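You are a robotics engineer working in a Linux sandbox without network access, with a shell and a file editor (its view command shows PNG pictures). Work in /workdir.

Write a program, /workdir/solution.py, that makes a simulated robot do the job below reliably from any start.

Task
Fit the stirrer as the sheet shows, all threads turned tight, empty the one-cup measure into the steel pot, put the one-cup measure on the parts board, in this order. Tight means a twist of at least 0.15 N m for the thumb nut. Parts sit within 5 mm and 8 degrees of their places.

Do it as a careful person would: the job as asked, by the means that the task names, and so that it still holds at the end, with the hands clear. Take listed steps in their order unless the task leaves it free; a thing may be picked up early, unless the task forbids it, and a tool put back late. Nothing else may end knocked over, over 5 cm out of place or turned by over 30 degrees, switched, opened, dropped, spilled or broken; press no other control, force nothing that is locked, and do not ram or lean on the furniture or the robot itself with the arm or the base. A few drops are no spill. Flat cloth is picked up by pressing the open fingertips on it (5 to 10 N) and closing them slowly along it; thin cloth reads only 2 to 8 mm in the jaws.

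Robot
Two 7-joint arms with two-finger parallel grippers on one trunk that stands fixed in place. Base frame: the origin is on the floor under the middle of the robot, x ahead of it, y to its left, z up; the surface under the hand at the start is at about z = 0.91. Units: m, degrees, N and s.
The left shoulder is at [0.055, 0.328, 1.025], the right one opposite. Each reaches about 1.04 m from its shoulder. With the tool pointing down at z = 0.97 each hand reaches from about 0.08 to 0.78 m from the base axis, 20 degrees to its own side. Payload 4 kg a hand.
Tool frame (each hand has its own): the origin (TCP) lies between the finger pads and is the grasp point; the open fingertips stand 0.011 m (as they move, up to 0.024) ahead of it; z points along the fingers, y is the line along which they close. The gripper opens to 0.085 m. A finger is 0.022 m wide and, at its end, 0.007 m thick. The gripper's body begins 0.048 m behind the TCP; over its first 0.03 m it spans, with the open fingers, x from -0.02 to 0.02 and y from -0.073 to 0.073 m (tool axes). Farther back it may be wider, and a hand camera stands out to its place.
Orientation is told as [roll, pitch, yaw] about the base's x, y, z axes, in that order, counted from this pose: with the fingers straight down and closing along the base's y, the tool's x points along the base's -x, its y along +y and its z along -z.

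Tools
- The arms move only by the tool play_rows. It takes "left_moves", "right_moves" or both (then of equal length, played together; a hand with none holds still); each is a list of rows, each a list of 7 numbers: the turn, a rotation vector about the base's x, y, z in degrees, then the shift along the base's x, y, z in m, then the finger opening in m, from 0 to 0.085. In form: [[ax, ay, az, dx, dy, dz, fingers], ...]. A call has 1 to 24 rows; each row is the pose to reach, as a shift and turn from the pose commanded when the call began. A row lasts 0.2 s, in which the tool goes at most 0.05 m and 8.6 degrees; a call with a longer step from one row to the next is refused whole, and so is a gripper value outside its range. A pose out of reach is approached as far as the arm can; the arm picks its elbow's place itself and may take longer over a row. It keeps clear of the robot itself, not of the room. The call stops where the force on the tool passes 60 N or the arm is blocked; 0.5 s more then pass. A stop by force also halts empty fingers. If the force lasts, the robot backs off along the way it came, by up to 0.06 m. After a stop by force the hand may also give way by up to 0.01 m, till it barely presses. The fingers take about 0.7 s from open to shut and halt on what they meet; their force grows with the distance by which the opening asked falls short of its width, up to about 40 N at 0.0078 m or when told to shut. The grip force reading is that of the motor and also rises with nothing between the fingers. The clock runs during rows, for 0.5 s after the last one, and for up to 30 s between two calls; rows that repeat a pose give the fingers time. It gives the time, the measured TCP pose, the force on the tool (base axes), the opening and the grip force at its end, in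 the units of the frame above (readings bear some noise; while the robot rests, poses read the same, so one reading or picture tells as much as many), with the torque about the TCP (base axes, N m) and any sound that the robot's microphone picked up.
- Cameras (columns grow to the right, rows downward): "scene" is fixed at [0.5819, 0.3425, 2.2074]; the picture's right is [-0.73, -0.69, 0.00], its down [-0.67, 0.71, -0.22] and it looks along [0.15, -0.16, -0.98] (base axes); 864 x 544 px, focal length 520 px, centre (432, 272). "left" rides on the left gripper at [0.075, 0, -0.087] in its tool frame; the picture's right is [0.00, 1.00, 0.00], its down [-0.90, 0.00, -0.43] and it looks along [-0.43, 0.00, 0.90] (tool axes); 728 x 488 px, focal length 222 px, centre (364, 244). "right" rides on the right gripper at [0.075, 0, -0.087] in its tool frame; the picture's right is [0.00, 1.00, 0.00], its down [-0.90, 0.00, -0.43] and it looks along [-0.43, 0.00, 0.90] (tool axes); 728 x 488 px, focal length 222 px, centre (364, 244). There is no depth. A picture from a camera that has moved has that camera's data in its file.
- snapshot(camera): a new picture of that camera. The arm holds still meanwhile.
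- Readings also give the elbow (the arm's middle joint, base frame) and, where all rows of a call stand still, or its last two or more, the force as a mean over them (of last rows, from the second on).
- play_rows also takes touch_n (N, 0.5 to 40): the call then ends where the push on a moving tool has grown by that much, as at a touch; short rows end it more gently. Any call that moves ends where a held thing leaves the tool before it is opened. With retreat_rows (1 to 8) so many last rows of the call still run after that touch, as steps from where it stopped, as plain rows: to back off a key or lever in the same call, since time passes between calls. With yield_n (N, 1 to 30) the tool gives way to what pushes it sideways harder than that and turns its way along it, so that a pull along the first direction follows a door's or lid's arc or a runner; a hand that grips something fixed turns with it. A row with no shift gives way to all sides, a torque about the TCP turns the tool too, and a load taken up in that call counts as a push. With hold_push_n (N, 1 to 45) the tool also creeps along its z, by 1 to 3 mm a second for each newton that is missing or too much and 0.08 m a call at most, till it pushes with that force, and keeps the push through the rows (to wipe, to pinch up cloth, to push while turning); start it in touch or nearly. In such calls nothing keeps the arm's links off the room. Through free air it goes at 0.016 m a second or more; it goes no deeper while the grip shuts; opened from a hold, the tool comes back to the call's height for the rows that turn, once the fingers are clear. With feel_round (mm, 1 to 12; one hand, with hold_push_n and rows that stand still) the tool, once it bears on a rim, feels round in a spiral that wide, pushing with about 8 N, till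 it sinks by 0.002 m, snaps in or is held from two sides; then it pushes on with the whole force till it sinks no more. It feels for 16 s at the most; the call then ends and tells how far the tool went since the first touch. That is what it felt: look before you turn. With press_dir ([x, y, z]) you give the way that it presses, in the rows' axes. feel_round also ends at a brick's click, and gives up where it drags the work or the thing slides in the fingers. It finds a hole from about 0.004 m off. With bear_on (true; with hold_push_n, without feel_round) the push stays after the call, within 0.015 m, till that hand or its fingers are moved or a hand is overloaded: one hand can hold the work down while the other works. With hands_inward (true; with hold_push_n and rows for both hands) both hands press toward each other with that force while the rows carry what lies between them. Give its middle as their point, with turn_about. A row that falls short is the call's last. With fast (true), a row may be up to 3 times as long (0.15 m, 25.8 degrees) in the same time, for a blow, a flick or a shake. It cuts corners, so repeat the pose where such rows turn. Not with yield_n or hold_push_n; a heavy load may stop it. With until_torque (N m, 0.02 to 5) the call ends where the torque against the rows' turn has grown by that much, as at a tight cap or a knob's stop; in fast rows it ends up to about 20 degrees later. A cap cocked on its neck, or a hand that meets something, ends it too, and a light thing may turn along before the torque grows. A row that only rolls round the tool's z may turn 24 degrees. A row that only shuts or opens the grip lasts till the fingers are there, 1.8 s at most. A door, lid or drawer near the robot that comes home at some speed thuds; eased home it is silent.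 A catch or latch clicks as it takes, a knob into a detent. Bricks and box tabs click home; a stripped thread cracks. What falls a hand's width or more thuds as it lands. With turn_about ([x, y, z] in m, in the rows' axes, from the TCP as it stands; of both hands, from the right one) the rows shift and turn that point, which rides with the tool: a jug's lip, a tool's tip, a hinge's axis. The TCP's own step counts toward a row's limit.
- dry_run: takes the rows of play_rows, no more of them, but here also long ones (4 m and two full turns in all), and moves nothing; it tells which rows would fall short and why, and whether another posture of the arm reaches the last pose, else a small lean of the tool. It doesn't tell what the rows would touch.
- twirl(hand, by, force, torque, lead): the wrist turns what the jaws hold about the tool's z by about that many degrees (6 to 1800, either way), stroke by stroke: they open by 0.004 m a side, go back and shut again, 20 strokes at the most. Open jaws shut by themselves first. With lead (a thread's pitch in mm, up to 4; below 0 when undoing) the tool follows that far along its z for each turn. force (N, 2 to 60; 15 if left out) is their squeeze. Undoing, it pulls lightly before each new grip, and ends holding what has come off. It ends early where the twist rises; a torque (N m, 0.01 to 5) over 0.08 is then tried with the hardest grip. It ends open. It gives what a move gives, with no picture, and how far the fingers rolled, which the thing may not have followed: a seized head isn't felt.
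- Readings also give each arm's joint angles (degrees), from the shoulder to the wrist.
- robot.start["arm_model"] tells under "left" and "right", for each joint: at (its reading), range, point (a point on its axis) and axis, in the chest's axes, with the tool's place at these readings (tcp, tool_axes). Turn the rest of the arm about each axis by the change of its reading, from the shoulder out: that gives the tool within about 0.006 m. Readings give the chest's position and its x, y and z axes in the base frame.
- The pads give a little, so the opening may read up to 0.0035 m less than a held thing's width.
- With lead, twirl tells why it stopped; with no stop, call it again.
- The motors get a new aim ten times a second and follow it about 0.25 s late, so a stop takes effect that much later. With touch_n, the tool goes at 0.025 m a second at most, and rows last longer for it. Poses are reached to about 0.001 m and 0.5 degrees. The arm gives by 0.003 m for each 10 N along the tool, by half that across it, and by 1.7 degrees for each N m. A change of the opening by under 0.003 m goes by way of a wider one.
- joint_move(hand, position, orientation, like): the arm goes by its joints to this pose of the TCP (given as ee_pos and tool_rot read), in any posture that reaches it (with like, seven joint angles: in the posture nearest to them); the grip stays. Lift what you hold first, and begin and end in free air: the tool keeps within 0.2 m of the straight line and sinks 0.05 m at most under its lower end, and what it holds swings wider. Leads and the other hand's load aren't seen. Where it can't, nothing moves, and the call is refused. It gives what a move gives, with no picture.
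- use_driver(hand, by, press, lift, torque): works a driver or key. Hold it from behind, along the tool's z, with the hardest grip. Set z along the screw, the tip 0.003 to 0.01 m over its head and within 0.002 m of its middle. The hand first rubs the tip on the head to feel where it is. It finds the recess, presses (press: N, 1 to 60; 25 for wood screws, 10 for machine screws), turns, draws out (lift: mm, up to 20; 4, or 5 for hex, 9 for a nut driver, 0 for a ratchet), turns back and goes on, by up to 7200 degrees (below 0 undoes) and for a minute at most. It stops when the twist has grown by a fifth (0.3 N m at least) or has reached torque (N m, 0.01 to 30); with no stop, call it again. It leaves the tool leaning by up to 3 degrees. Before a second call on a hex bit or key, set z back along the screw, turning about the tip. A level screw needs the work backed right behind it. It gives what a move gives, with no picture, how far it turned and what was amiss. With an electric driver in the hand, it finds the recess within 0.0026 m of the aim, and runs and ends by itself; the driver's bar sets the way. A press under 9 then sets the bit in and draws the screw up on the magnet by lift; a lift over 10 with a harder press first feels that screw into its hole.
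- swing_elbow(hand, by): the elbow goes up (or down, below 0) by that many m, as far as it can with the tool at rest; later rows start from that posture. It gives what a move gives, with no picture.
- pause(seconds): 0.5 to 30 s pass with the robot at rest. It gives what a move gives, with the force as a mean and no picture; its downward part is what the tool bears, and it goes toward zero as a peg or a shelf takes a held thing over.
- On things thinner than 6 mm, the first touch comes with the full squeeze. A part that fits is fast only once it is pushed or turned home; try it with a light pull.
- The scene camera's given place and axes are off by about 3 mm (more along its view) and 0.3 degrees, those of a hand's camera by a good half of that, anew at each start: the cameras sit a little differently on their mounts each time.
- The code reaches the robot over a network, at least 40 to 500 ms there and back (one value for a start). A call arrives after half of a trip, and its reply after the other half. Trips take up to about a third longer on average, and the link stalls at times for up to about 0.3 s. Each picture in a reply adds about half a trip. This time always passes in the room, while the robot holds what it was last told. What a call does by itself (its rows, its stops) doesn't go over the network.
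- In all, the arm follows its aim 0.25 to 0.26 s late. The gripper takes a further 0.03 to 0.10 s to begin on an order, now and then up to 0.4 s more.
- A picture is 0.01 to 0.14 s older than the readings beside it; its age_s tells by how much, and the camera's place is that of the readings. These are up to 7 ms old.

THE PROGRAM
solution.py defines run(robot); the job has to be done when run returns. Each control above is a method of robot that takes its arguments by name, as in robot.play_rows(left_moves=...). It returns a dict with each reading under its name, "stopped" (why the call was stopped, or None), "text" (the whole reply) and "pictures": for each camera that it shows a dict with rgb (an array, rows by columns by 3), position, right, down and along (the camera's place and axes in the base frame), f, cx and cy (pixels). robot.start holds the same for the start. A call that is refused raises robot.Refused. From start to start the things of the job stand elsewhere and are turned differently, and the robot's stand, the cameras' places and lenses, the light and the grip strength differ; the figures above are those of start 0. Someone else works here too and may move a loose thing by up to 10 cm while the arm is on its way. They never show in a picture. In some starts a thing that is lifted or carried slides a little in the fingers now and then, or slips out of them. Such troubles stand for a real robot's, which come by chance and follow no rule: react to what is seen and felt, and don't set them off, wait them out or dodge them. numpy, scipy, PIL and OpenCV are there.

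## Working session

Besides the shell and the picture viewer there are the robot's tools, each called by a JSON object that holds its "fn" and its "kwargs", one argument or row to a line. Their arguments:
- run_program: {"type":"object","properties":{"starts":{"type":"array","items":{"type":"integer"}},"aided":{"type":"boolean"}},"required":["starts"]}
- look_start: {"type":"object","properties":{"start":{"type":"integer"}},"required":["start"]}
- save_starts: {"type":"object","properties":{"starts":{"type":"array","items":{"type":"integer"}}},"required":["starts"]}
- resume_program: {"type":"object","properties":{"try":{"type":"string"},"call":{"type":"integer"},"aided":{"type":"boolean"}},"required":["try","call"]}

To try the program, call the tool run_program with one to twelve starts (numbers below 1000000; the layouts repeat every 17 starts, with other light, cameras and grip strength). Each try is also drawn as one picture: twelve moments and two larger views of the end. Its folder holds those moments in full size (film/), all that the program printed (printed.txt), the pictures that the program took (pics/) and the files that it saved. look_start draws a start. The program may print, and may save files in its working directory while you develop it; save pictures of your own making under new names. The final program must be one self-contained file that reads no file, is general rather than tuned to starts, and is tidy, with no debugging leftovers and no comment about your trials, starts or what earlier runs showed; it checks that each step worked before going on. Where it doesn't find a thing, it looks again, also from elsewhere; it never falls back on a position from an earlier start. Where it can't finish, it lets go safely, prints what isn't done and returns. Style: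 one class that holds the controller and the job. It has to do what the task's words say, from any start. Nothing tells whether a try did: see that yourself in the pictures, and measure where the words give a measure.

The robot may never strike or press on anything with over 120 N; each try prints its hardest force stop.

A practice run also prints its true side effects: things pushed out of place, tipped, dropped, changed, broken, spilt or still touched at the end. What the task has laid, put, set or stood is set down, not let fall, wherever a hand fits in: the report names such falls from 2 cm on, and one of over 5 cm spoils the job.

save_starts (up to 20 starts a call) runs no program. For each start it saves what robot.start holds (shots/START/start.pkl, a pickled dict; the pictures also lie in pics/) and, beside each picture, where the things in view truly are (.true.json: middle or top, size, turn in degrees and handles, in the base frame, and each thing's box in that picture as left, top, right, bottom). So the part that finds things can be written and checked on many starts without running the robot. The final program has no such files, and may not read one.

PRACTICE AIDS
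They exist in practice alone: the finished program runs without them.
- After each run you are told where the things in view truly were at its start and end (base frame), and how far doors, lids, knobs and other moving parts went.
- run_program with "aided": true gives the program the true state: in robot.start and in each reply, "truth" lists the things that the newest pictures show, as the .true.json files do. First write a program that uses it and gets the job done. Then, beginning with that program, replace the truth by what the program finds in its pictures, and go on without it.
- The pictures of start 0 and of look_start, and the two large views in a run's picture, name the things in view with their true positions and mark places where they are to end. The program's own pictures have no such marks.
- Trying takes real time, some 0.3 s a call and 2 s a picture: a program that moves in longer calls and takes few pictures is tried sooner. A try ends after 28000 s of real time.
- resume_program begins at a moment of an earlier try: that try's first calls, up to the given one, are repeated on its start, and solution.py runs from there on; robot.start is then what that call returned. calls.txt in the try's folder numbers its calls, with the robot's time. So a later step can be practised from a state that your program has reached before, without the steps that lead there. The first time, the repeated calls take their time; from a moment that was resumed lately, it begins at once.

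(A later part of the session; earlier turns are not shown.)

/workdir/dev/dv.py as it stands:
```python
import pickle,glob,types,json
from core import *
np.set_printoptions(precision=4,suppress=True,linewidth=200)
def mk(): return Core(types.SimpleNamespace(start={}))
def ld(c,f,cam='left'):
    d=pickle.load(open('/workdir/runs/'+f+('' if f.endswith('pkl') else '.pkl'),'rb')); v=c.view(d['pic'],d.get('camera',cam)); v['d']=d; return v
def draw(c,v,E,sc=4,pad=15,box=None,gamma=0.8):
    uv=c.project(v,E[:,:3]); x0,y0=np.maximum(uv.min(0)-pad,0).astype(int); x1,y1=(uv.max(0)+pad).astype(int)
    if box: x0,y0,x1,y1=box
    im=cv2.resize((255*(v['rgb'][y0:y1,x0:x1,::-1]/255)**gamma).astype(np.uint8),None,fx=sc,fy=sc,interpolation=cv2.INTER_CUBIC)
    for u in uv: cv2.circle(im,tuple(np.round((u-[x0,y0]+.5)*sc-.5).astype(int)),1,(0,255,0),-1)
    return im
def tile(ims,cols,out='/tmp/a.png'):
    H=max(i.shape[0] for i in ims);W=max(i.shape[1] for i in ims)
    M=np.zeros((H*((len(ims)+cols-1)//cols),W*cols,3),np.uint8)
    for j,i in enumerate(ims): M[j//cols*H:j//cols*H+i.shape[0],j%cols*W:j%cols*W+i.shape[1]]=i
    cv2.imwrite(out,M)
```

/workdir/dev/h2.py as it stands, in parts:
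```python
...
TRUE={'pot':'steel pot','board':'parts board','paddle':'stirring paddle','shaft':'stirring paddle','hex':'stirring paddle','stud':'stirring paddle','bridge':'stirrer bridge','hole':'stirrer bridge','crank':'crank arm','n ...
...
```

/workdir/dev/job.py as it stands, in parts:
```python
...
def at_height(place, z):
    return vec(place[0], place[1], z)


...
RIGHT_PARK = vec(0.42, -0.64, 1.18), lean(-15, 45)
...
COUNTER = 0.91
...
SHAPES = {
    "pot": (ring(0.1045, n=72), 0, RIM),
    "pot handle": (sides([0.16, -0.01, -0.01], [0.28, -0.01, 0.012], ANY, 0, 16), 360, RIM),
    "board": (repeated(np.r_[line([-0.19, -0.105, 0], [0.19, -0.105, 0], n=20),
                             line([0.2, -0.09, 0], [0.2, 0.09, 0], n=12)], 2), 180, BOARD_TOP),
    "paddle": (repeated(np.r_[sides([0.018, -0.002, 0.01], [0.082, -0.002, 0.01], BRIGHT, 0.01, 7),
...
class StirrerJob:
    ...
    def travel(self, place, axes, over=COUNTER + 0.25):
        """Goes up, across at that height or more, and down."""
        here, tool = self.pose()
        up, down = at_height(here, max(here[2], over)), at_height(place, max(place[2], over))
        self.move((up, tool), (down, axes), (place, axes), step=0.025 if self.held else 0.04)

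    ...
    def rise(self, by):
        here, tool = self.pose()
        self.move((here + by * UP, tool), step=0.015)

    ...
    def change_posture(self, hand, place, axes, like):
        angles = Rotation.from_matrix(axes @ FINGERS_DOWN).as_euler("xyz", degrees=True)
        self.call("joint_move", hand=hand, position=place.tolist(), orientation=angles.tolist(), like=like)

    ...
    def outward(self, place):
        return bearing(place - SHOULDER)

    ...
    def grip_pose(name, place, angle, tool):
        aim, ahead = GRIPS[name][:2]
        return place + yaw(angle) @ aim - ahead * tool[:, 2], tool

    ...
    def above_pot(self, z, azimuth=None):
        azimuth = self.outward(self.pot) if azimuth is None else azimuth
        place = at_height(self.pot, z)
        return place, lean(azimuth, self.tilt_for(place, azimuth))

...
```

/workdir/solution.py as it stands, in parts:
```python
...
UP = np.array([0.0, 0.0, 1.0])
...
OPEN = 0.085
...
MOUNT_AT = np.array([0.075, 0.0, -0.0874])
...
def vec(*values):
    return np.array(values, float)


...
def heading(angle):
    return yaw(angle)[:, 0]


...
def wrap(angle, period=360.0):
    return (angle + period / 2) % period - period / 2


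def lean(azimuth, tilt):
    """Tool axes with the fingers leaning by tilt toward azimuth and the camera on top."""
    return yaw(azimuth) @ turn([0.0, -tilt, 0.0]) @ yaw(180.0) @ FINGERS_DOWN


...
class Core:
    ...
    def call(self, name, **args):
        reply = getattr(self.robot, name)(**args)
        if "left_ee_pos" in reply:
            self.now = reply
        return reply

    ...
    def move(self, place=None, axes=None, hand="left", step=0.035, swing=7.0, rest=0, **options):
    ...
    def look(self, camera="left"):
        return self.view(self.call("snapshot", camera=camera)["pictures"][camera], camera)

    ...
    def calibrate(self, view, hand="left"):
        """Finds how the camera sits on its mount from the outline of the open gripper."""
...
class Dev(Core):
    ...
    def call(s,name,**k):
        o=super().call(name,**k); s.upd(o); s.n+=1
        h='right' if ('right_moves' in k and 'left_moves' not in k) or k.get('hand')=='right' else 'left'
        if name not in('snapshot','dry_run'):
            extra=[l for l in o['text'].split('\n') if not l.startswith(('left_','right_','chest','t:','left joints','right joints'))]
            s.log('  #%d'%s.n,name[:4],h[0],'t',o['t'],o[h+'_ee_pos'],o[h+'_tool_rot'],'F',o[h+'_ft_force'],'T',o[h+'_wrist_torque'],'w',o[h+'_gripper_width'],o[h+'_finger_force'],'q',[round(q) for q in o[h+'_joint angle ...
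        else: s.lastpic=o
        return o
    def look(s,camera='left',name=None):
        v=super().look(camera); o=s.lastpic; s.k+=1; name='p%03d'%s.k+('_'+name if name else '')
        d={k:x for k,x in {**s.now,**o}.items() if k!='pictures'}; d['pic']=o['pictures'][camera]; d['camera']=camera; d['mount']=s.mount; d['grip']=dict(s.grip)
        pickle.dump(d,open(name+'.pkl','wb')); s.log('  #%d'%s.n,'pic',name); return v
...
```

```bash
cd /workdir; cat dev/h2.py; echo ------; cat dev/d2.py; echo ------; cat dev/mk2.sh; echo -----; cat dev/t1.py; echo ----; cat dev/v.py
```

```text
import pickle, json, traceback
np.set_printoptions(precision=4,suppress=True,linewidth=250)
TRUE={'pot':'steel pot','board':'parts board','paddle':'stirring paddle','shaft':'stirring paddle','hex':'stirring paddle','stud':'stirring paddle','bridge':'stirrer bridge','hole':'stirrer bridge','crank':'crank arm','nut':'thumb nut','thermometer':'milk thermometer','stem':'milk thermometer','cup':'one-cup measure','handle':'steel pot'}
class Dev(StirrerJob):
    def __init__(s,robot):
        s.f=open('log.txt','w'); s.n=0; s.T={}; s.k=0
        super().__init__(robot); s.upd(robot.start)
    def upd(s,o):
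        for t in o.get('truth',[]):
            if 'centre' in t: s.T[t['name']]=dict(t,n=s.n)
    def log(s,*a): print(*a,file=s.f,flush=True)
    def state(s): return {k:v for k,v in s.__dict__.items() if k not in('robot','now','f','T','lastpic')}
    def call(s,name,**k):
        o=super().call(name,**k); s.n+=1; s.upd(o)
        h='right' if ('right_moves' in k and 'left_moves' not in k) or k.get('hand')=='right' else 'left'
        if name not in('snapshot','dry_run'):
            extra=[l for l in o['text'].split('\n') if not l.startswith(('left_','right_','chest','t:','left joints','right joints'))]
            p,R=s.pose(h); import inspect
            who='<'.join(f.function for f in inspect.stack()[2:6] if f.function not in('run','<module>','attempt','wrapped','_run_code','run_path','_run_module_code'))
            s.log(' #%d'%s.n,who,h[0] if h=='right' else '','t%.0f'%o['t'],p,'az%.1f tl%.1f'%(azimuth_of(R),np.degrees(np.arccos(-R[2,2]))),'F',o[h+'_ft_force'],'T',o[h+'_wrist_torque'][2],'w',o[h+'_gripper_width'],*[e.replace("(left hand): ","").replace("the force on the tool changed by as much as was asked; the commanded pose now lies on the row's line, as far along as the tool got","TOUCH").replace("the torque grew by the amount asked; the commanded pose is now the measured one","TORQUE")[:260] for e in extra])
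        else: s.lastpic=o
        return o
    def look(s,camera='left'):
        v=super().look(camera); o=s.lastpic; s.k+=1; name='p%03d'%s.n
        d={k:x for k,x in {**s.now,**o}.items() if k!='pictures'}; d['pic']=o['pictures'][camera]; d['camera']=camera; d['state']=s.state()
        pickle.dump(d,open(name+'.pkl','wb')); s.log(' #%d'%s.n,'PIC',camera); return v
    def true(s,name):
        t=s.T.get(TRUE[name])
        if not t: return ''
        c=vec(*t['centre']); y=t['yaw']; f,top=t['foot_top_z']
        c=c+{'pot':-.0945,'handle':-.0945,'cup':-.0435,'crank':.0227,'hole':.08}.get(name,0)*heading(y)
        return 'TRUE %s y%.0f tl%d z%.3f-%.3f%s'%(c[:2].round(4),y,t['tilt'],f,top,'' if t['n']==s.n else ' (old)')
    def note(s,name,place,axes,score,share):
        s.log('   >',name,place,'y%.1f tl%.1f'%(bearing(axes[:,0]),np.degrees(np.arccos(np.clip(axes[2,2],-1,1)))),'sc%.2f sh%.2f'%(score,share),s.true(name.split()[-1]))
for _n in 'prepare fit_paddle fit_bridge fit_crank fit_nut tighten_nut align_stirrer fit_thermometer empty_cup put_cup'.split():
    def _w(n):
        def wrapped(s):
            s.log('==',n,'from call',s.n); pickle.dump(s.state(),open('state_%s_%d.pkl'%(n,s.n),'wb'))
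            try: return getattr(StirrerJob,n)(s)
            except Exception as e:
                s.log('!!',n,repr(e)); raise
            finally: s.log('   truth:',*['\n      '+k+' '+s.true(k) for k in('pot','paddle','bridge','crank','nut','thermometer','cup') if s.T and n in('tighten_nut','align_stirrer','put_cup')])
        return wrapped
    setattr(Dev,_n,_w(_n))
def run(robot):
    s=Dev(robot)
    try: s.run()
    except RuntimeError as e:
        print('FAILED',e); s.look()
------
import pickle,glob,types,json,time
from job import *
from dv import tile
np.set_printoptions(precision=4,suppress=True,linewidth=200)
class Off(StirrerJob):
    def note(s,name,place,axes,score,share): print('   >',name,place,'y%.1f tl%.1f'%(bearing(axes[:,0]),np.degrees(np.arccos(np.clip(axes[2,2],-1,1)))),'sc%.2f sh%.2f'%(score,share))
def ld(f,cam='left'):
    f=sorted(glob.glob('/workdir/runs/'+f+('' if f.endswith('pkl') else '.pkl')))[-1]
    d=pickle.load(open(f,'rb')); c=Off(types.SimpleNamespace(start=d))
    if 'state' in d: c.__dict__.update(d['state'])
    else: c.mount['left']=(MOUNT_AT+[.0004,-.0002,-.0025],turn([-.02,0,.06])@MOUNT_AXES)
    v=c.view(d['pic'],d.get('camera',cam)); v['d']=d; return c,v
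def draw(c,v,E,sc=4,pad=15,box=None,gamma=0.8):
    uv=c.project(v,E[:,:3]); x0,y0=np.maximum(uv.min(0)-pad,0).astype(int); x1,y1=(uv.max(0)+pad).astype(int)
    if box: x0,y0,x1,y1=box
    im=cv2.resize((255*(v['rgb'][y0:y1,x0:x1,::-1]/255)**gamma).astype(np.uint8),None,fx=sc,fy=sc,interpolation=cv2.INTER_CUBIC)
    for u in uv: cv2.circle(im,tuple(np.round((u-[x0,y0]+.5)*sc-.5).astype(int)),1,(0,255,0),-1)
    return im
------
#!/bin/bash
cat /workdir/dev/job.py /workdir/dev/h2.py $1 > /workdir/solution.py
-----
from d2 import *
print(abs(lean(30,40)-yaw(30)@turn([0,-40,0])@yaw(180)@FINGERS_DOWN).max())
for f in('003_start0/over1','003_start0/over2','003_start0/over3','003_start0/over4'):
    try: c,v=ld(f)
    except Exception as e: print(e); continue
    print(f,v['at'],azimuth_of(v['tool']),np.degrees(np.arccos(-v['tool'][2,2])))
    for n,a,r in[('pot',(.7,.2),.3),('board',(.48,-.1),.25),('cup',(.48,.28),.25)]+[(n,(.51,-.135),.3) for n in('paddle','bridge','crank','nut','thermometer')]:
        t=time.time(); c.find(n,v,vec(*a,SHAPES[n][2]),r); print('      t%.1f'%(time.time()-t),end='')
c,v=ld('007_start0/p003_cal'); c.mount['left']=(MOUNT_AT,MOUNT_AXES); c.look=lambda h:c.view(v['d']['pic'],h); print(c.calibrate('left'),c.mount['left'][0]-MOUNT_AT,turn_of(c.mount['left'][1]@MOUNT_AXES.T))
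----
import glob,sys,pickle,numpy as np,cv2
# usage: v.py out scale cols  file[:x0,y0,x1,y1] ...
out,sc,cols=sys.argv[1],float(sys.argv[2]),int(sys.argv[3]); ims=[]
for a in sys.argv[4:]:
    f,*c=a.split(':'); f=sorted(glob.glob(f))[-1]
    im=pickle.load(open(f,'rb'))['pic']['rgb'][:,:,::-1] if f.endswith('pkl') else cv2.imread(f)
    if c:
        x0,y0,x1,y1=map(int,c[0].split(',')); im=im[y0:y1,x0:x1]
        if len(c)>1: im=im[::-1,::-1]
    im=cv2.resize(np.ascontiguousarray(im),None,fx=sc,fy=sc,interpolation=cv2.INTER_CUBIC if sc>1 else cv2.INTER_AREA)
    cv2.putText(im,f.split('/')[-1][:-4],(3,12),0,0.45,(0,0,255),1); ims.append(im)
H=max(i.shape[0] for i in ims);W=max(i.shape[1] for i in ims)
M=np.zeros((H*((len(ims)+cols-1)//cols),W*cols,3),np.uint8)
for j,i in enumerate(ims): M[j//cols*H:j//cols*H+i.shape[0],j%cols*W:j%cols*W+i.shape[1]]=i
cv2.imwrite(out,M)
```

```bash
cd /workdir; sed -n 300,560p dev/job.py
```

```text
        power = (dx * dx + dy * dy).mean(2) + 0.02 ** 2
        field = [(dx * dx - dy * dy).mean(2) / power, (2 * dx * dy).mean(2) / power,
                 dx.mean(2) / np.sqrt(power), dy.mean(2) / np.sqrt(power), 0 * power + 1]
        return np.dstack(field).astype(np.float32) * cv2.erode(free, np.ones((3, 3)))[..., None]

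    def search(self, view, name, around, reach, angles=None):
        """The place within reach and the angle at which a thing's outline matches best, and that match (0 to 1)."""
        outline, period, _ = SHAPES[name]
        size = np.linalg.norm(outline[:, :2], axis=1).max()
        cell = max(1.1 * length(view["at"] - around) / view["f"], size / 100)
        cells, margin = int(reach / cell) + 1, int(size / cell) + 2
        levels, level_of = np.unique(np.round(outline[:, 2] / 0.005) * 0.005, return_inverse=True)
        fields = [self.edge_field(view, self.grid(around + z * UP, cells + margin, cell)) for z in levels]
        if angles is None:
            angles = np.arange(0, period, np.degrees(2 * cell / size)) if period else [0.0]
        best = (around, 0.0, -1.0)
        for angle in angles:
            points, total = placed(outline, np.zeros(3), yaw(angle)), 0
            for (x, y, _, ty, tx, _, shade, _), level in zip(points, level_of):
                nx, ny = tx, -ty
                match = [0, 0, shade * nx, shade * ny, 0] if shade else [nx * nx - ny * ny, 2 * nx * ny, 0, 0, 0]
                i, j = margin + round(x / cell), margin + round(y / cell)
                total += cv2.transform(fields[level][i:i + 2 * cells + 1, j:j + 2 * cells + 1], vec(match, [0, 0, 0, 0, 1]))
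            score = total[..., 0] / np.maximum(np.sqrt(total[..., 1] * len(points)), 0.5 * len(points))
            i, j = np.unravel_index(score.argmax(), score.shape)
            if score[i, j] > best[2]:
                best = (around + cell * vec(i - cells, j - cells, 0), angle, float(score[i, j]))
        return best

    def edges_near(self, view, outline, reach):
        """For each point of an outline, the strongest step of the picture across it within reach pixels."""
        at = self.project(view, outline[:, :3])
        along = self.project(view, outline[:, :3] + 1e-4 * outline[:, 3:6]) - at
        along /= np.linalg.norm(along, axis=1, keepdims=True) + 1e-12
        normal = np.c_[-along[:, 1], along[:, 0]]
        s = np.arange(-reach - 1.0, reach + 1.01, 0.25)
        across = at[:, None] + s[:, None] * normal[:, None]
        profile = sum(cv2.remap(view["rgb"], (across + k * along[:, None]).astype(np.float32), None, cv2.INTER_CUBIC,
                                borderMode=cv2.BORDER_REPLICATE) for k in (-1, 0, 1)) / 3
        rise, shade = profile[:, 6:] - profile[:, :-6], outline[:, 6:7]
        rise = np.where(shade == ANY, np.sqrt((rise ** 2).mean(2)), rise.mean(2) * shade)
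        k, i = rise[:, 1:-1].argmax(1) + 1, np.arange(len(at))
        a, b, c = rise[i, k - 1], rise[i, k], rise[i, k + 1]
        offset = s[k + 3] + 0.25 * np.clip(0.5 * (a - c) / np.minimum(a - 2 * b + c, -1e-9), -1, 1)
        free = cv2.remap(view["free"], at[None].astype(np.float32), None, cv2.INTER_NEAREST)[0] > 0
        return at + offset[:, None] * normal, normal, np.where((b >= a) & (b >= c) & (b > 0), b, 0.0), free

    def fit(self, view, outline, place, axes, shift, spin, reaches=(5, 3, 2, 1.5), strong=15.0):
        """Shifts and turns an outline, by about that much along and about each axis, till it lies on the edges seen.

        Gives its pose and the share of its visible points that met an edge."""
        points = placed(outline, place, axes)
        facing = (np.cross(points[:, 3:6], axes[:, 2]) * (view["at"] - points[:, :3])).sum(1) > 0
        outline = outline - np.outer(facing * outline[:, 7], np.eye(8)[2])

        def pose(x):
            return place + x[:3] * shift, turn(x[3:6] * spin) @ axes

        def miss(x):
            at = self.project(view, placed(outline, *pose(x))[:, :3])
            return ((at - target) * normal).sum(1) + 0.2 * x[6] * outline[:, 6]

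        x = np.zeros(7)
        for reach in reaches:
            target, normal, strength, free = self.edges_near(view, placed(outline, *pose(x)), reach)
            for _ in range(4):
                r = miss(x)
                slope = np.stack([miss(x + 1e-3 * e) - r for e in np.eye(7)], 1) / 1e-3
                weight = 4 * free * np.clip(strength / strong, 0, 1) ** 2 / (1 + (4 * r / reach) ** 2)
                x = x - np.linalg.solve(slope.T * weight @ slope + np.eye(7), slope.T * weight @ r + x)
        met = free & (abs(miss(x)) < 0.8) & (strength > strong / 3)
        return *pose(x), met.sum() / max(free.sum(), 0.3 * len(free))

    def calibrate(self, hand):
        """Finds how a camera sits on its mount from the outline of the open gripper."""
        half = np.concatenate([line(e[:3] - MOUNT_AT, e[3:] - MOUNT_AT, BRIGHT) for e in GRIPPER_EDGES])
        view = self.look(hand)
        view.update(at=np.zeros(3), axes=MOUNT_AXES, free=np.ones_like(view["free"]))
        outline = np.r_[half, half * [1, -1, 1, -1, 1, -1, 1, 1]]
        place, axes, share = self.fit(view, outline, np.zeros(3), np.eye(3), 0.002, 0.15, (12, 8, 4, 2, 1.5), 25.0)
        if share > 0.6:
            self.mount[hand] = (MOUNT_AT - axes.T @ place, axes.T @ MOUNT_AXES)
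        return share > 0.6

    def reddest(self, view, around, reach):
        """The middle of the red knob."""
        points = self.grid(around + 0.031 * UP, int(reach / 0.001), 0.001)
        rgb, free = self.sample(view, points)
        red = ((rgb[..., 0] > 1.9 * rgb[..., 1] + 10) & (rgb[..., 0] > 1.9 * rgb[..., 2]) & (free > 0)).astype(np.float32)
        score = cv2.GaussianBlur(red, None, 7) - cv2.GaussianBlur(red, None, 20)
        return at_height(points[np.unravel_index(score.argmax(), score.shape)], around[2]) if score.max() > 0.15 else None

    def find(self, name, view, around, reach, rise=0.004):
        """A thing's place and angle, if it is seen within reach of a place and at about that height."""
        if name == "crank":
            around, reach = self.reddest(view, around, reach), 0.008
            if around is None:
                return None
        place, angle, score = self.search(view, name, around, reach)
        outline, period, _ = SHAPES[name]
        place, axes, share = self.fit(view, outline, place, yaw(angle), vec(0.003, 0.003, rise), vec(0, 0, 3 * bool(period)))
        self.note(name, place, axes, score, share)
        return (place, bearing(axes[:, 0])) if score > 0.4 and share > 0.4 else None

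    def note(self, *what):
        pass

    def seek(self, name, around, reach):
        """Looks for a thing on the counter from high up, and from elsewhere if need be."""
        around = at_height(around, SHAPES[name][2])
        for aside in (0.0, 0.1, -0.1):
            place = vec(np.clip(around[0] - 0.1, 0.36, 0.55), around[1] + aside, COUNTER + 0.31)
            self.opening["left"] = OPEN
            self.travel(place, lean(self.outward(place) / 3, 30))
            seen = self.find(name, self.look(), around, reach)
            if seen:
                return seen
        raise RuntimeError(f"the {name} is not to be seen")

    # ---------------------------------------------------------------- gripping

    @staticmethod
    def grip_pose(name, place, angle, tool):
        aim, ahead = GRIPS[name][:2]
        return place + yaw(angle) @ aim - ahead * tool[:, 2], tool

    def grasp(self, name, seen, tool_for):
        """Closes the fingers on a thing, looking again at each stage; tool_for gives the tool's axes for its pose."""
        opening, width = GRIPS[name][2:]
        for _ in range(5):
            place, tool = self.grip_pose(name, *seen, tool_for(*seen))
            self.travel(place + 0.06 * UP, tool, place[2] + 0.06 if length(self.pose()[0] - place) < 0.15 else COUNTER + 0.22)
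            last, seen = seen, self.find(name, self.look(), seen[0], 0.12)
            if not seen:
                raise RuntimeError(f"the {name} is not where it was")
            if length((seen[0] - last[0])[:2]) > 0.015:
                continue
            place, tool = self.grip_pose(name, *seen, tool_for(*seen))
            self.opening["left"] = opening
            self.move((place + 0.04 * UP, tool))
            if self.lower(0.04, 5.0, 0.005):
                raise RuntimeError(f"something is in the way to the {name}")
            view = self.look()
            still = self.find(name, view, seen[0], 0.006)
            if still and length(self.grip_pose(name, *still, tool)[0] - view["tcp"]) < 0.005:
                self.move(self.grip_pose(name, *still, tool))
                if abs(self.fingers(0.0) - width) > 0.003:
                    raise RuntimeError(f"the fingers did not close properly on the {name}")
                here, tool = self.pose()
                self.held = name, tool.T @ (still[0] - here), tool.T @ yaw(still[1])
                return still
        raise RuntimeError(f"the {name} does not stay in its place")

    def pick(self, name, tool_for, lift=0.03):
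        seen = self.grasp(name, self.seek(name, self.board[0], 0.3), tool_for)
        self.rise(lift)
        return seen

    def measure_held(self, view, extra=None, spin=(3, 3, 3)):
        """Measures again how the thing sits in the fingers."""
        name, offset, turned = self.held
        outline = SHAPES[name][0] if extra is None else np.r_[SHAPES[name][0], extra]
        place, axes = view["tcp"] + view["tool"] @ offset, view["tool"] @ turned
        place, axes, share = self.fit(view, outline, place, axes, 0.002, vec(*spin), (8, 5, 3, 2, 1.5))
        self.note("held " + name, place, axes, 0, share)
        if share > 0.45:
            self.held = name, view["tool"].T @ (place - view["tcp"]), view["tool"].T @ axes

    def holding_at(self, place, angle):
        """The tool's pose that has the held thing upright at this place and angle."""
        _, offset, turned = self.held
        tool = yaw(angle) @ turned.T
        return place - tool @ offset, tool

    def held_place(self):
        here, tool = self.pose()
        return here + tool @ self.held[1]

    def let_go(self, clear=0.05):
        self.fingers(GRIPS[self.held[0]][2])
        self.rise(clear)

    # ---------------------------------------------------------------- the pot

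    def find_handle(self, view):
        _, angle, score = self.search(view, "pot handle", self.pot, 0.0)
        self.note("handle", self.pot, yaw(angle), score, 0)
        if score > 0.3:
            self.handle = wrap(angle)
        return score > 0.3

    def check_pot(self, view):
        """Measures the pot again and, if it has been moved, moves along what is known of the parts in it."""
        seen = self.find("pot", view, self.pot, 0.12, 0.0)
        if not seen:
            raise RuntimeError("the pot is not where it was")
        shift, self.pot = seen[0] - self.pot, seen[0]
        if length(shift) < 0.003:
            return True
        self.find_handle(view)
        if self.shaft is not None:
            self.shaft = self.shaft + shift
        return False

    def above_pot(self, z, azimuth=None):
        azimuth = self.outward(self.pot) if azimuth is None else azimuth
        place = at_height(self.pot, z)
        return place, lean(azimuth, self.tilt_for(place, azimuth))

    def find_shaft(self, name, z):
        """Looks straight down on the paddle's shaft or its stud with the TCP at this height."""
        _, tool = self.above_pot(z)
        self.opening["left"] = OPEN
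        for _ in range(2):
            place = at_height(self.shaft - tool @ MOUNT_AT, z)
            self.move((place, tool))
            view = self.look()
            seen = self.find(name, view, at_height(self.shaft, SHAPES[name][2]), 0.006 if name == "shaft" else 0.003, 0.0)
            if seen:
                self.shaft = at_height(seen[0], SHAFT_TOP)
                return view
            z += 0.015
        raise RuntimeError(f"the paddle's {name} is not to be seen")

    # ---------------------------------------------------------------- the steps

    def prepare(self):
        rows = [[0, 0, 0, 0, 0, z, OPEN] for z in (0.02, 0.05, 0.07)]
        self.call("play_rows", left_moves=rows, right_moves=rows)
        self.change_posture("right", *RIGHT_PARK, [20, 4, 0, 90, 0, 50, 0])
        self.change_posture("left", vec(0.5, 0.2, COUNTER + 0.31), lean(-5, 30), [9, 4, 0, 78, 0, 68, 0])
        for hand in ("left", "right"):
            self.calibrate(hand)
        self.pot = self.seek("pot", vec(0.7, 0.2, 0), 0.3)[0]
        self.move(self.above_pot(COUNTER + 0.29))
        view = self.look()
        self.check_pot(view)
        if not self.find_handle(view):
            raise RuntimeError("the pot's handle is not to be seen")
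        self.board = self.seek("board", vec(0.48, -0.1, 0), 0.25)

    def fit_paddle(self):
        def tool_for(place, angle):
            azimuth = np.clip(self.outward(self.pot) - wrap(self.handle - angle, 90), -70, 10)
            return lean(azimuth, self.tilt_for(at_height(self.pot, RIM + 0.15), self.outward(self.pot)))

        _, angle = self.pick("paddle", tool_for)
        angle += wrap(self.handle - angle, 90)
        self.travel(*self.holding_at(at_height(self.pot, RIM + 0.045), angle), RIM + 0.15)
        for _ in range(3):
            view = self.look()
            self.measure_held(view, ring(0.0057, SHAFT_TOP - POT_FLOOR, BRIGHT, n=24))
            steady = self.check_pot(view)
            self.move(self.holding_at(at_height(self.pot, RIM + 0.045), angle))
            if steady:
                break
        self.lower(RIM + 0.03 - POT_FLOOR, 5.0, 0.005) or self.lower(0.025)
        if abs(self.held_place()[2] - POT_FLOOR) > 0.008:
            raise RuntimeError("the paddle did not reach the pot's floor")
        self.let_go(0.07)
        self.shaft = at_height(self.pot, SHAFT_TOP)
```

View /workdir/start0/pics/000_scene.png

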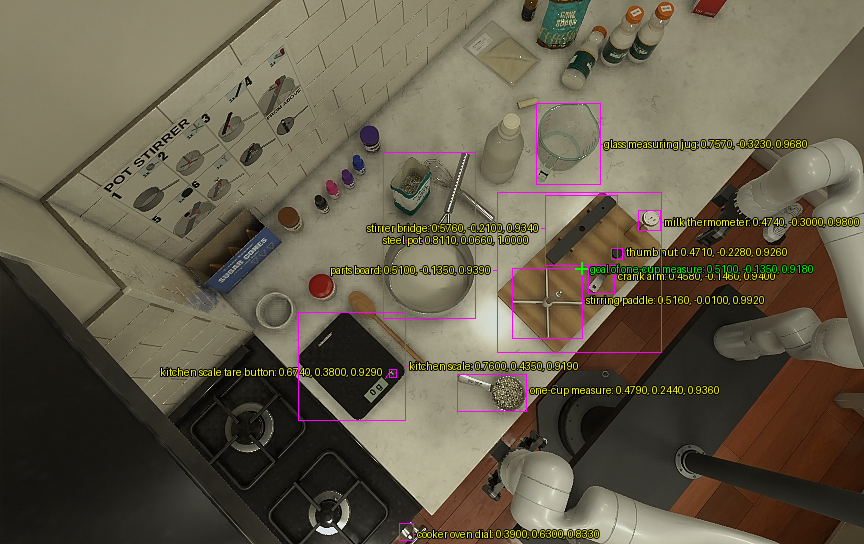

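```bash
cd /workdir/dev; sed -i "s/d=pickle.load(open(f,'rb')); c=Off/d=pickle.load(open(f,'rb')); d.setdefault('left_gripper_width',0.085); d.setdefault('right_gripper_width',0.085); c=Off/" d2.py; python3 t1.py
```

```text
3.3306690738754696e-16
003_start0/over1 [0.7703 0.1507 1.3671] -10.208816631427794 39.68804248842361
   > pot [0.7696 0.1502 1.0445] y0.0 tl0.0 sc0.38 sh0.60
      t0.2   > board [0.7136 0.0273 0.9178] y173.8 tl0.0 sc0.36 sh0.50
      t2.4   > cup [0.7179 0.1049 0.9607] y4.9 tl0.0 sc0.52 sh0.33
      t3.4   > paddle [ 0.7936 -0.0775  0.9208] y0.4 tl0.0 sc0.38 sh0.42
      t0.4   > bridge [ 0.7063 -0.3799  0.9436] y74.0 tl0.0 sc0.60 sh0.46
      t1.0      t0.1   > nut [0.7994 0.0897 0.933 ] y0.0 tl0.0 sc0.86 sh0.50
      t0.0   > thermometer [0.765  0.147  1.0381] y0.0 tl0.0 sc0.47 sh0.46
      t0.0003_start0/over2 [0.77   0.1506 1.1683] -10.207108799344837 39.700365935979555
   > pot [0.7676 0.1494 1.0468] y0.0 tl0.0 sc0.61 sh0.54
      t0.4   > board [0.7092 0.0508 0.9163] y164.7 tl0.0 sc0.37 sh0.36
      t2.7   > cup [0.7238 0.1317 0.9637] y2.1 tl0.0 sc0.43 sh0.35
      t5.2   > paddle [0.7847 0.1584 0.91  ] y65.9 tl0.0 sc0.33 sh0.23
      t0.7   > bridge [ 0.7331 -0.0251  0.9447] y178.2 tl0.0 sc0.59 sh0.31
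      t1.8      t0.0   > nut [0.7315 0.1001 0.9324] y0.0 tl0.0 sc0.72 sh0.25
      t0.0   > thermometer [0.7701 0.1112 1.0398] y0.0 tl0.0 sc0.45 sh0.24
      t0.0003_start0/over3 [0.7698 0.1525 1.1447] -9.8363566575905 39.82024756494623
   > pot [0.7677 0.15   1.0461] y0.0 tl0.0 sc0.68 sh0.66
      t0.3   > board [ 0.6881 -0.2814  0.9186] y82.6 tl0.0 sc0.36 sh0.31
      t2.9   > cup [0.7193 0.1935 0.9618] y75.7 tl0.0 sc0.39 sh0.26
      t5.8   > paddle [0.6719 0.0943 0.9178] y4.6 tl0.0 sc0.26 sh0.26
      t0.8   > bridge [ 0.7849 -0.0165  0.9451] y10.8 tl0.0 sc0.55 sh0.07
      t2.2      t0.0   > nut [0.7694 0.1555 0.9417] y0.0 tl0.0 sc0.94 sh0.61
      t0.0   > thermometer [0.7736 0.1121 1.0413] y0.0 tl0.0 sc0.37 sh0.11
      t0.0003_start0/over4 [0.7677 0.1506 1.267 ] -9.860882880284322 39.83045460052337
   > pot [0.7698 0.1494 1.0453] y0.0 tl0.0 sc0.60 sh0.81
      t0.2   > board [0.6884 0.1109 0.9177] y22.5 tl0.0 sc0.37 sh0.32
      t1.8   > cup [0.726  0.0421 0.9595] y120.0 tl0.0 sc0.49 sh0.60
      t3.5   > paddle [ 0.7689 -0.0791  0.919 ] y-0.2 tl0.0 sc0.31 sh0.30
      t0.5   > bridge [0.7104 0.07   0.9448] y142.1 tl0.0 sc0.54 sh0.18
      t1.3      t0.0   > nut [ 0.8049 -0.0577  0.9376] y0.0 tl0.0 sc0.73 sh0.42
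      t0.0   > thermometer [0.7393 0.1105 1.0405] y0.0 tl0.0 sc0.57 sh0.31
      t0.0True [ 0.0004 -0.0002 -0.0025] [-0.0161  0.0021  0.0668]
```

```bash
cd /workdir/dev; cat > s1.py <<'EOF'

def tp(s,name):
    t=s.T[TRUE[name]]; c=vec(*t['centre']); y=t['yaw']
    c=c+{'pot':-.0945,'cup':-.0435,'crank':.0227}.get(name,0)*heading(y)
    return at_height(c,SHAPES[name][2]),y
def run(robot):
    s=Dev(robot)
    s.call('snapshot',camera='scene')
    rows = [[0, 0, 0, 0, 0, z, OPEN] for z in (0.02, 0.05, 0.07)]
    s.call("play_rows", left_moves=rows, right_moves=rows)
    s.change_posture("right", *RIGHT_PARK, [20, 4, 0, 90, 0, 50, 0])
    s.change_posture("left", vec(0.5, 0.2, COUNTER + 0.31), lean(-5, 30), [9, 4, 0, 78, 0, 68, 0])
    print([s.calibrate(h) for h in('left','right')],s.mount['left'][0]-MOUNT_AT)
    def pic(tag):
        s.look(); import os; os.rename('p%03d.pkl'%s.n,tag+'.pkl'); pickle.dump(s.T,open(tag+'.T','wb'))
    def hi(around,tag):
        place = vec(np.clip(around[0] - 0.1, 0.36, 0.55), around[1], COUNTER + 0.31)
        s.travel(place, lean(s.outward(place) / 3, 30)); pic(tag)
    hi((0.48,0.28),'cup_hi'); hi((0.7,0.2),'pot_hi')
    s.pot=tp(s,'pot')[0]; s.move(s.above_pot(COUNTER+0.29)); pic('pot_lo')
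    hi((0.48,-0.1),'board_hi'); hi(tp(s,'board')[0],'parts_hi')
    for n,f in(('paddle',lambda a:lean(-20,44)),('bridge',lambda a:lean(wrap(a+60,180)-60,44)),('crank',lambda a:lean(a+90,44)),('nut',lambda a:lean(-70,44)),('thermometer',lambda a:lean(-55,48))):
        p,a=tp(s,n); place,tool=s.grip_pose(n,p,a,f(a))
        try: s.travel(place+0.06*UP,tool,COUNTER+0.22); pic(n+'_lo')
        except RuntimeError as e: print(n,e)
    s.rise(0.12)
EOF
./mk2.sh s1.py; python3 -c "import ast;ast.parse(open('/workdir/solution.py').read())"
```

```text
(no output)
```

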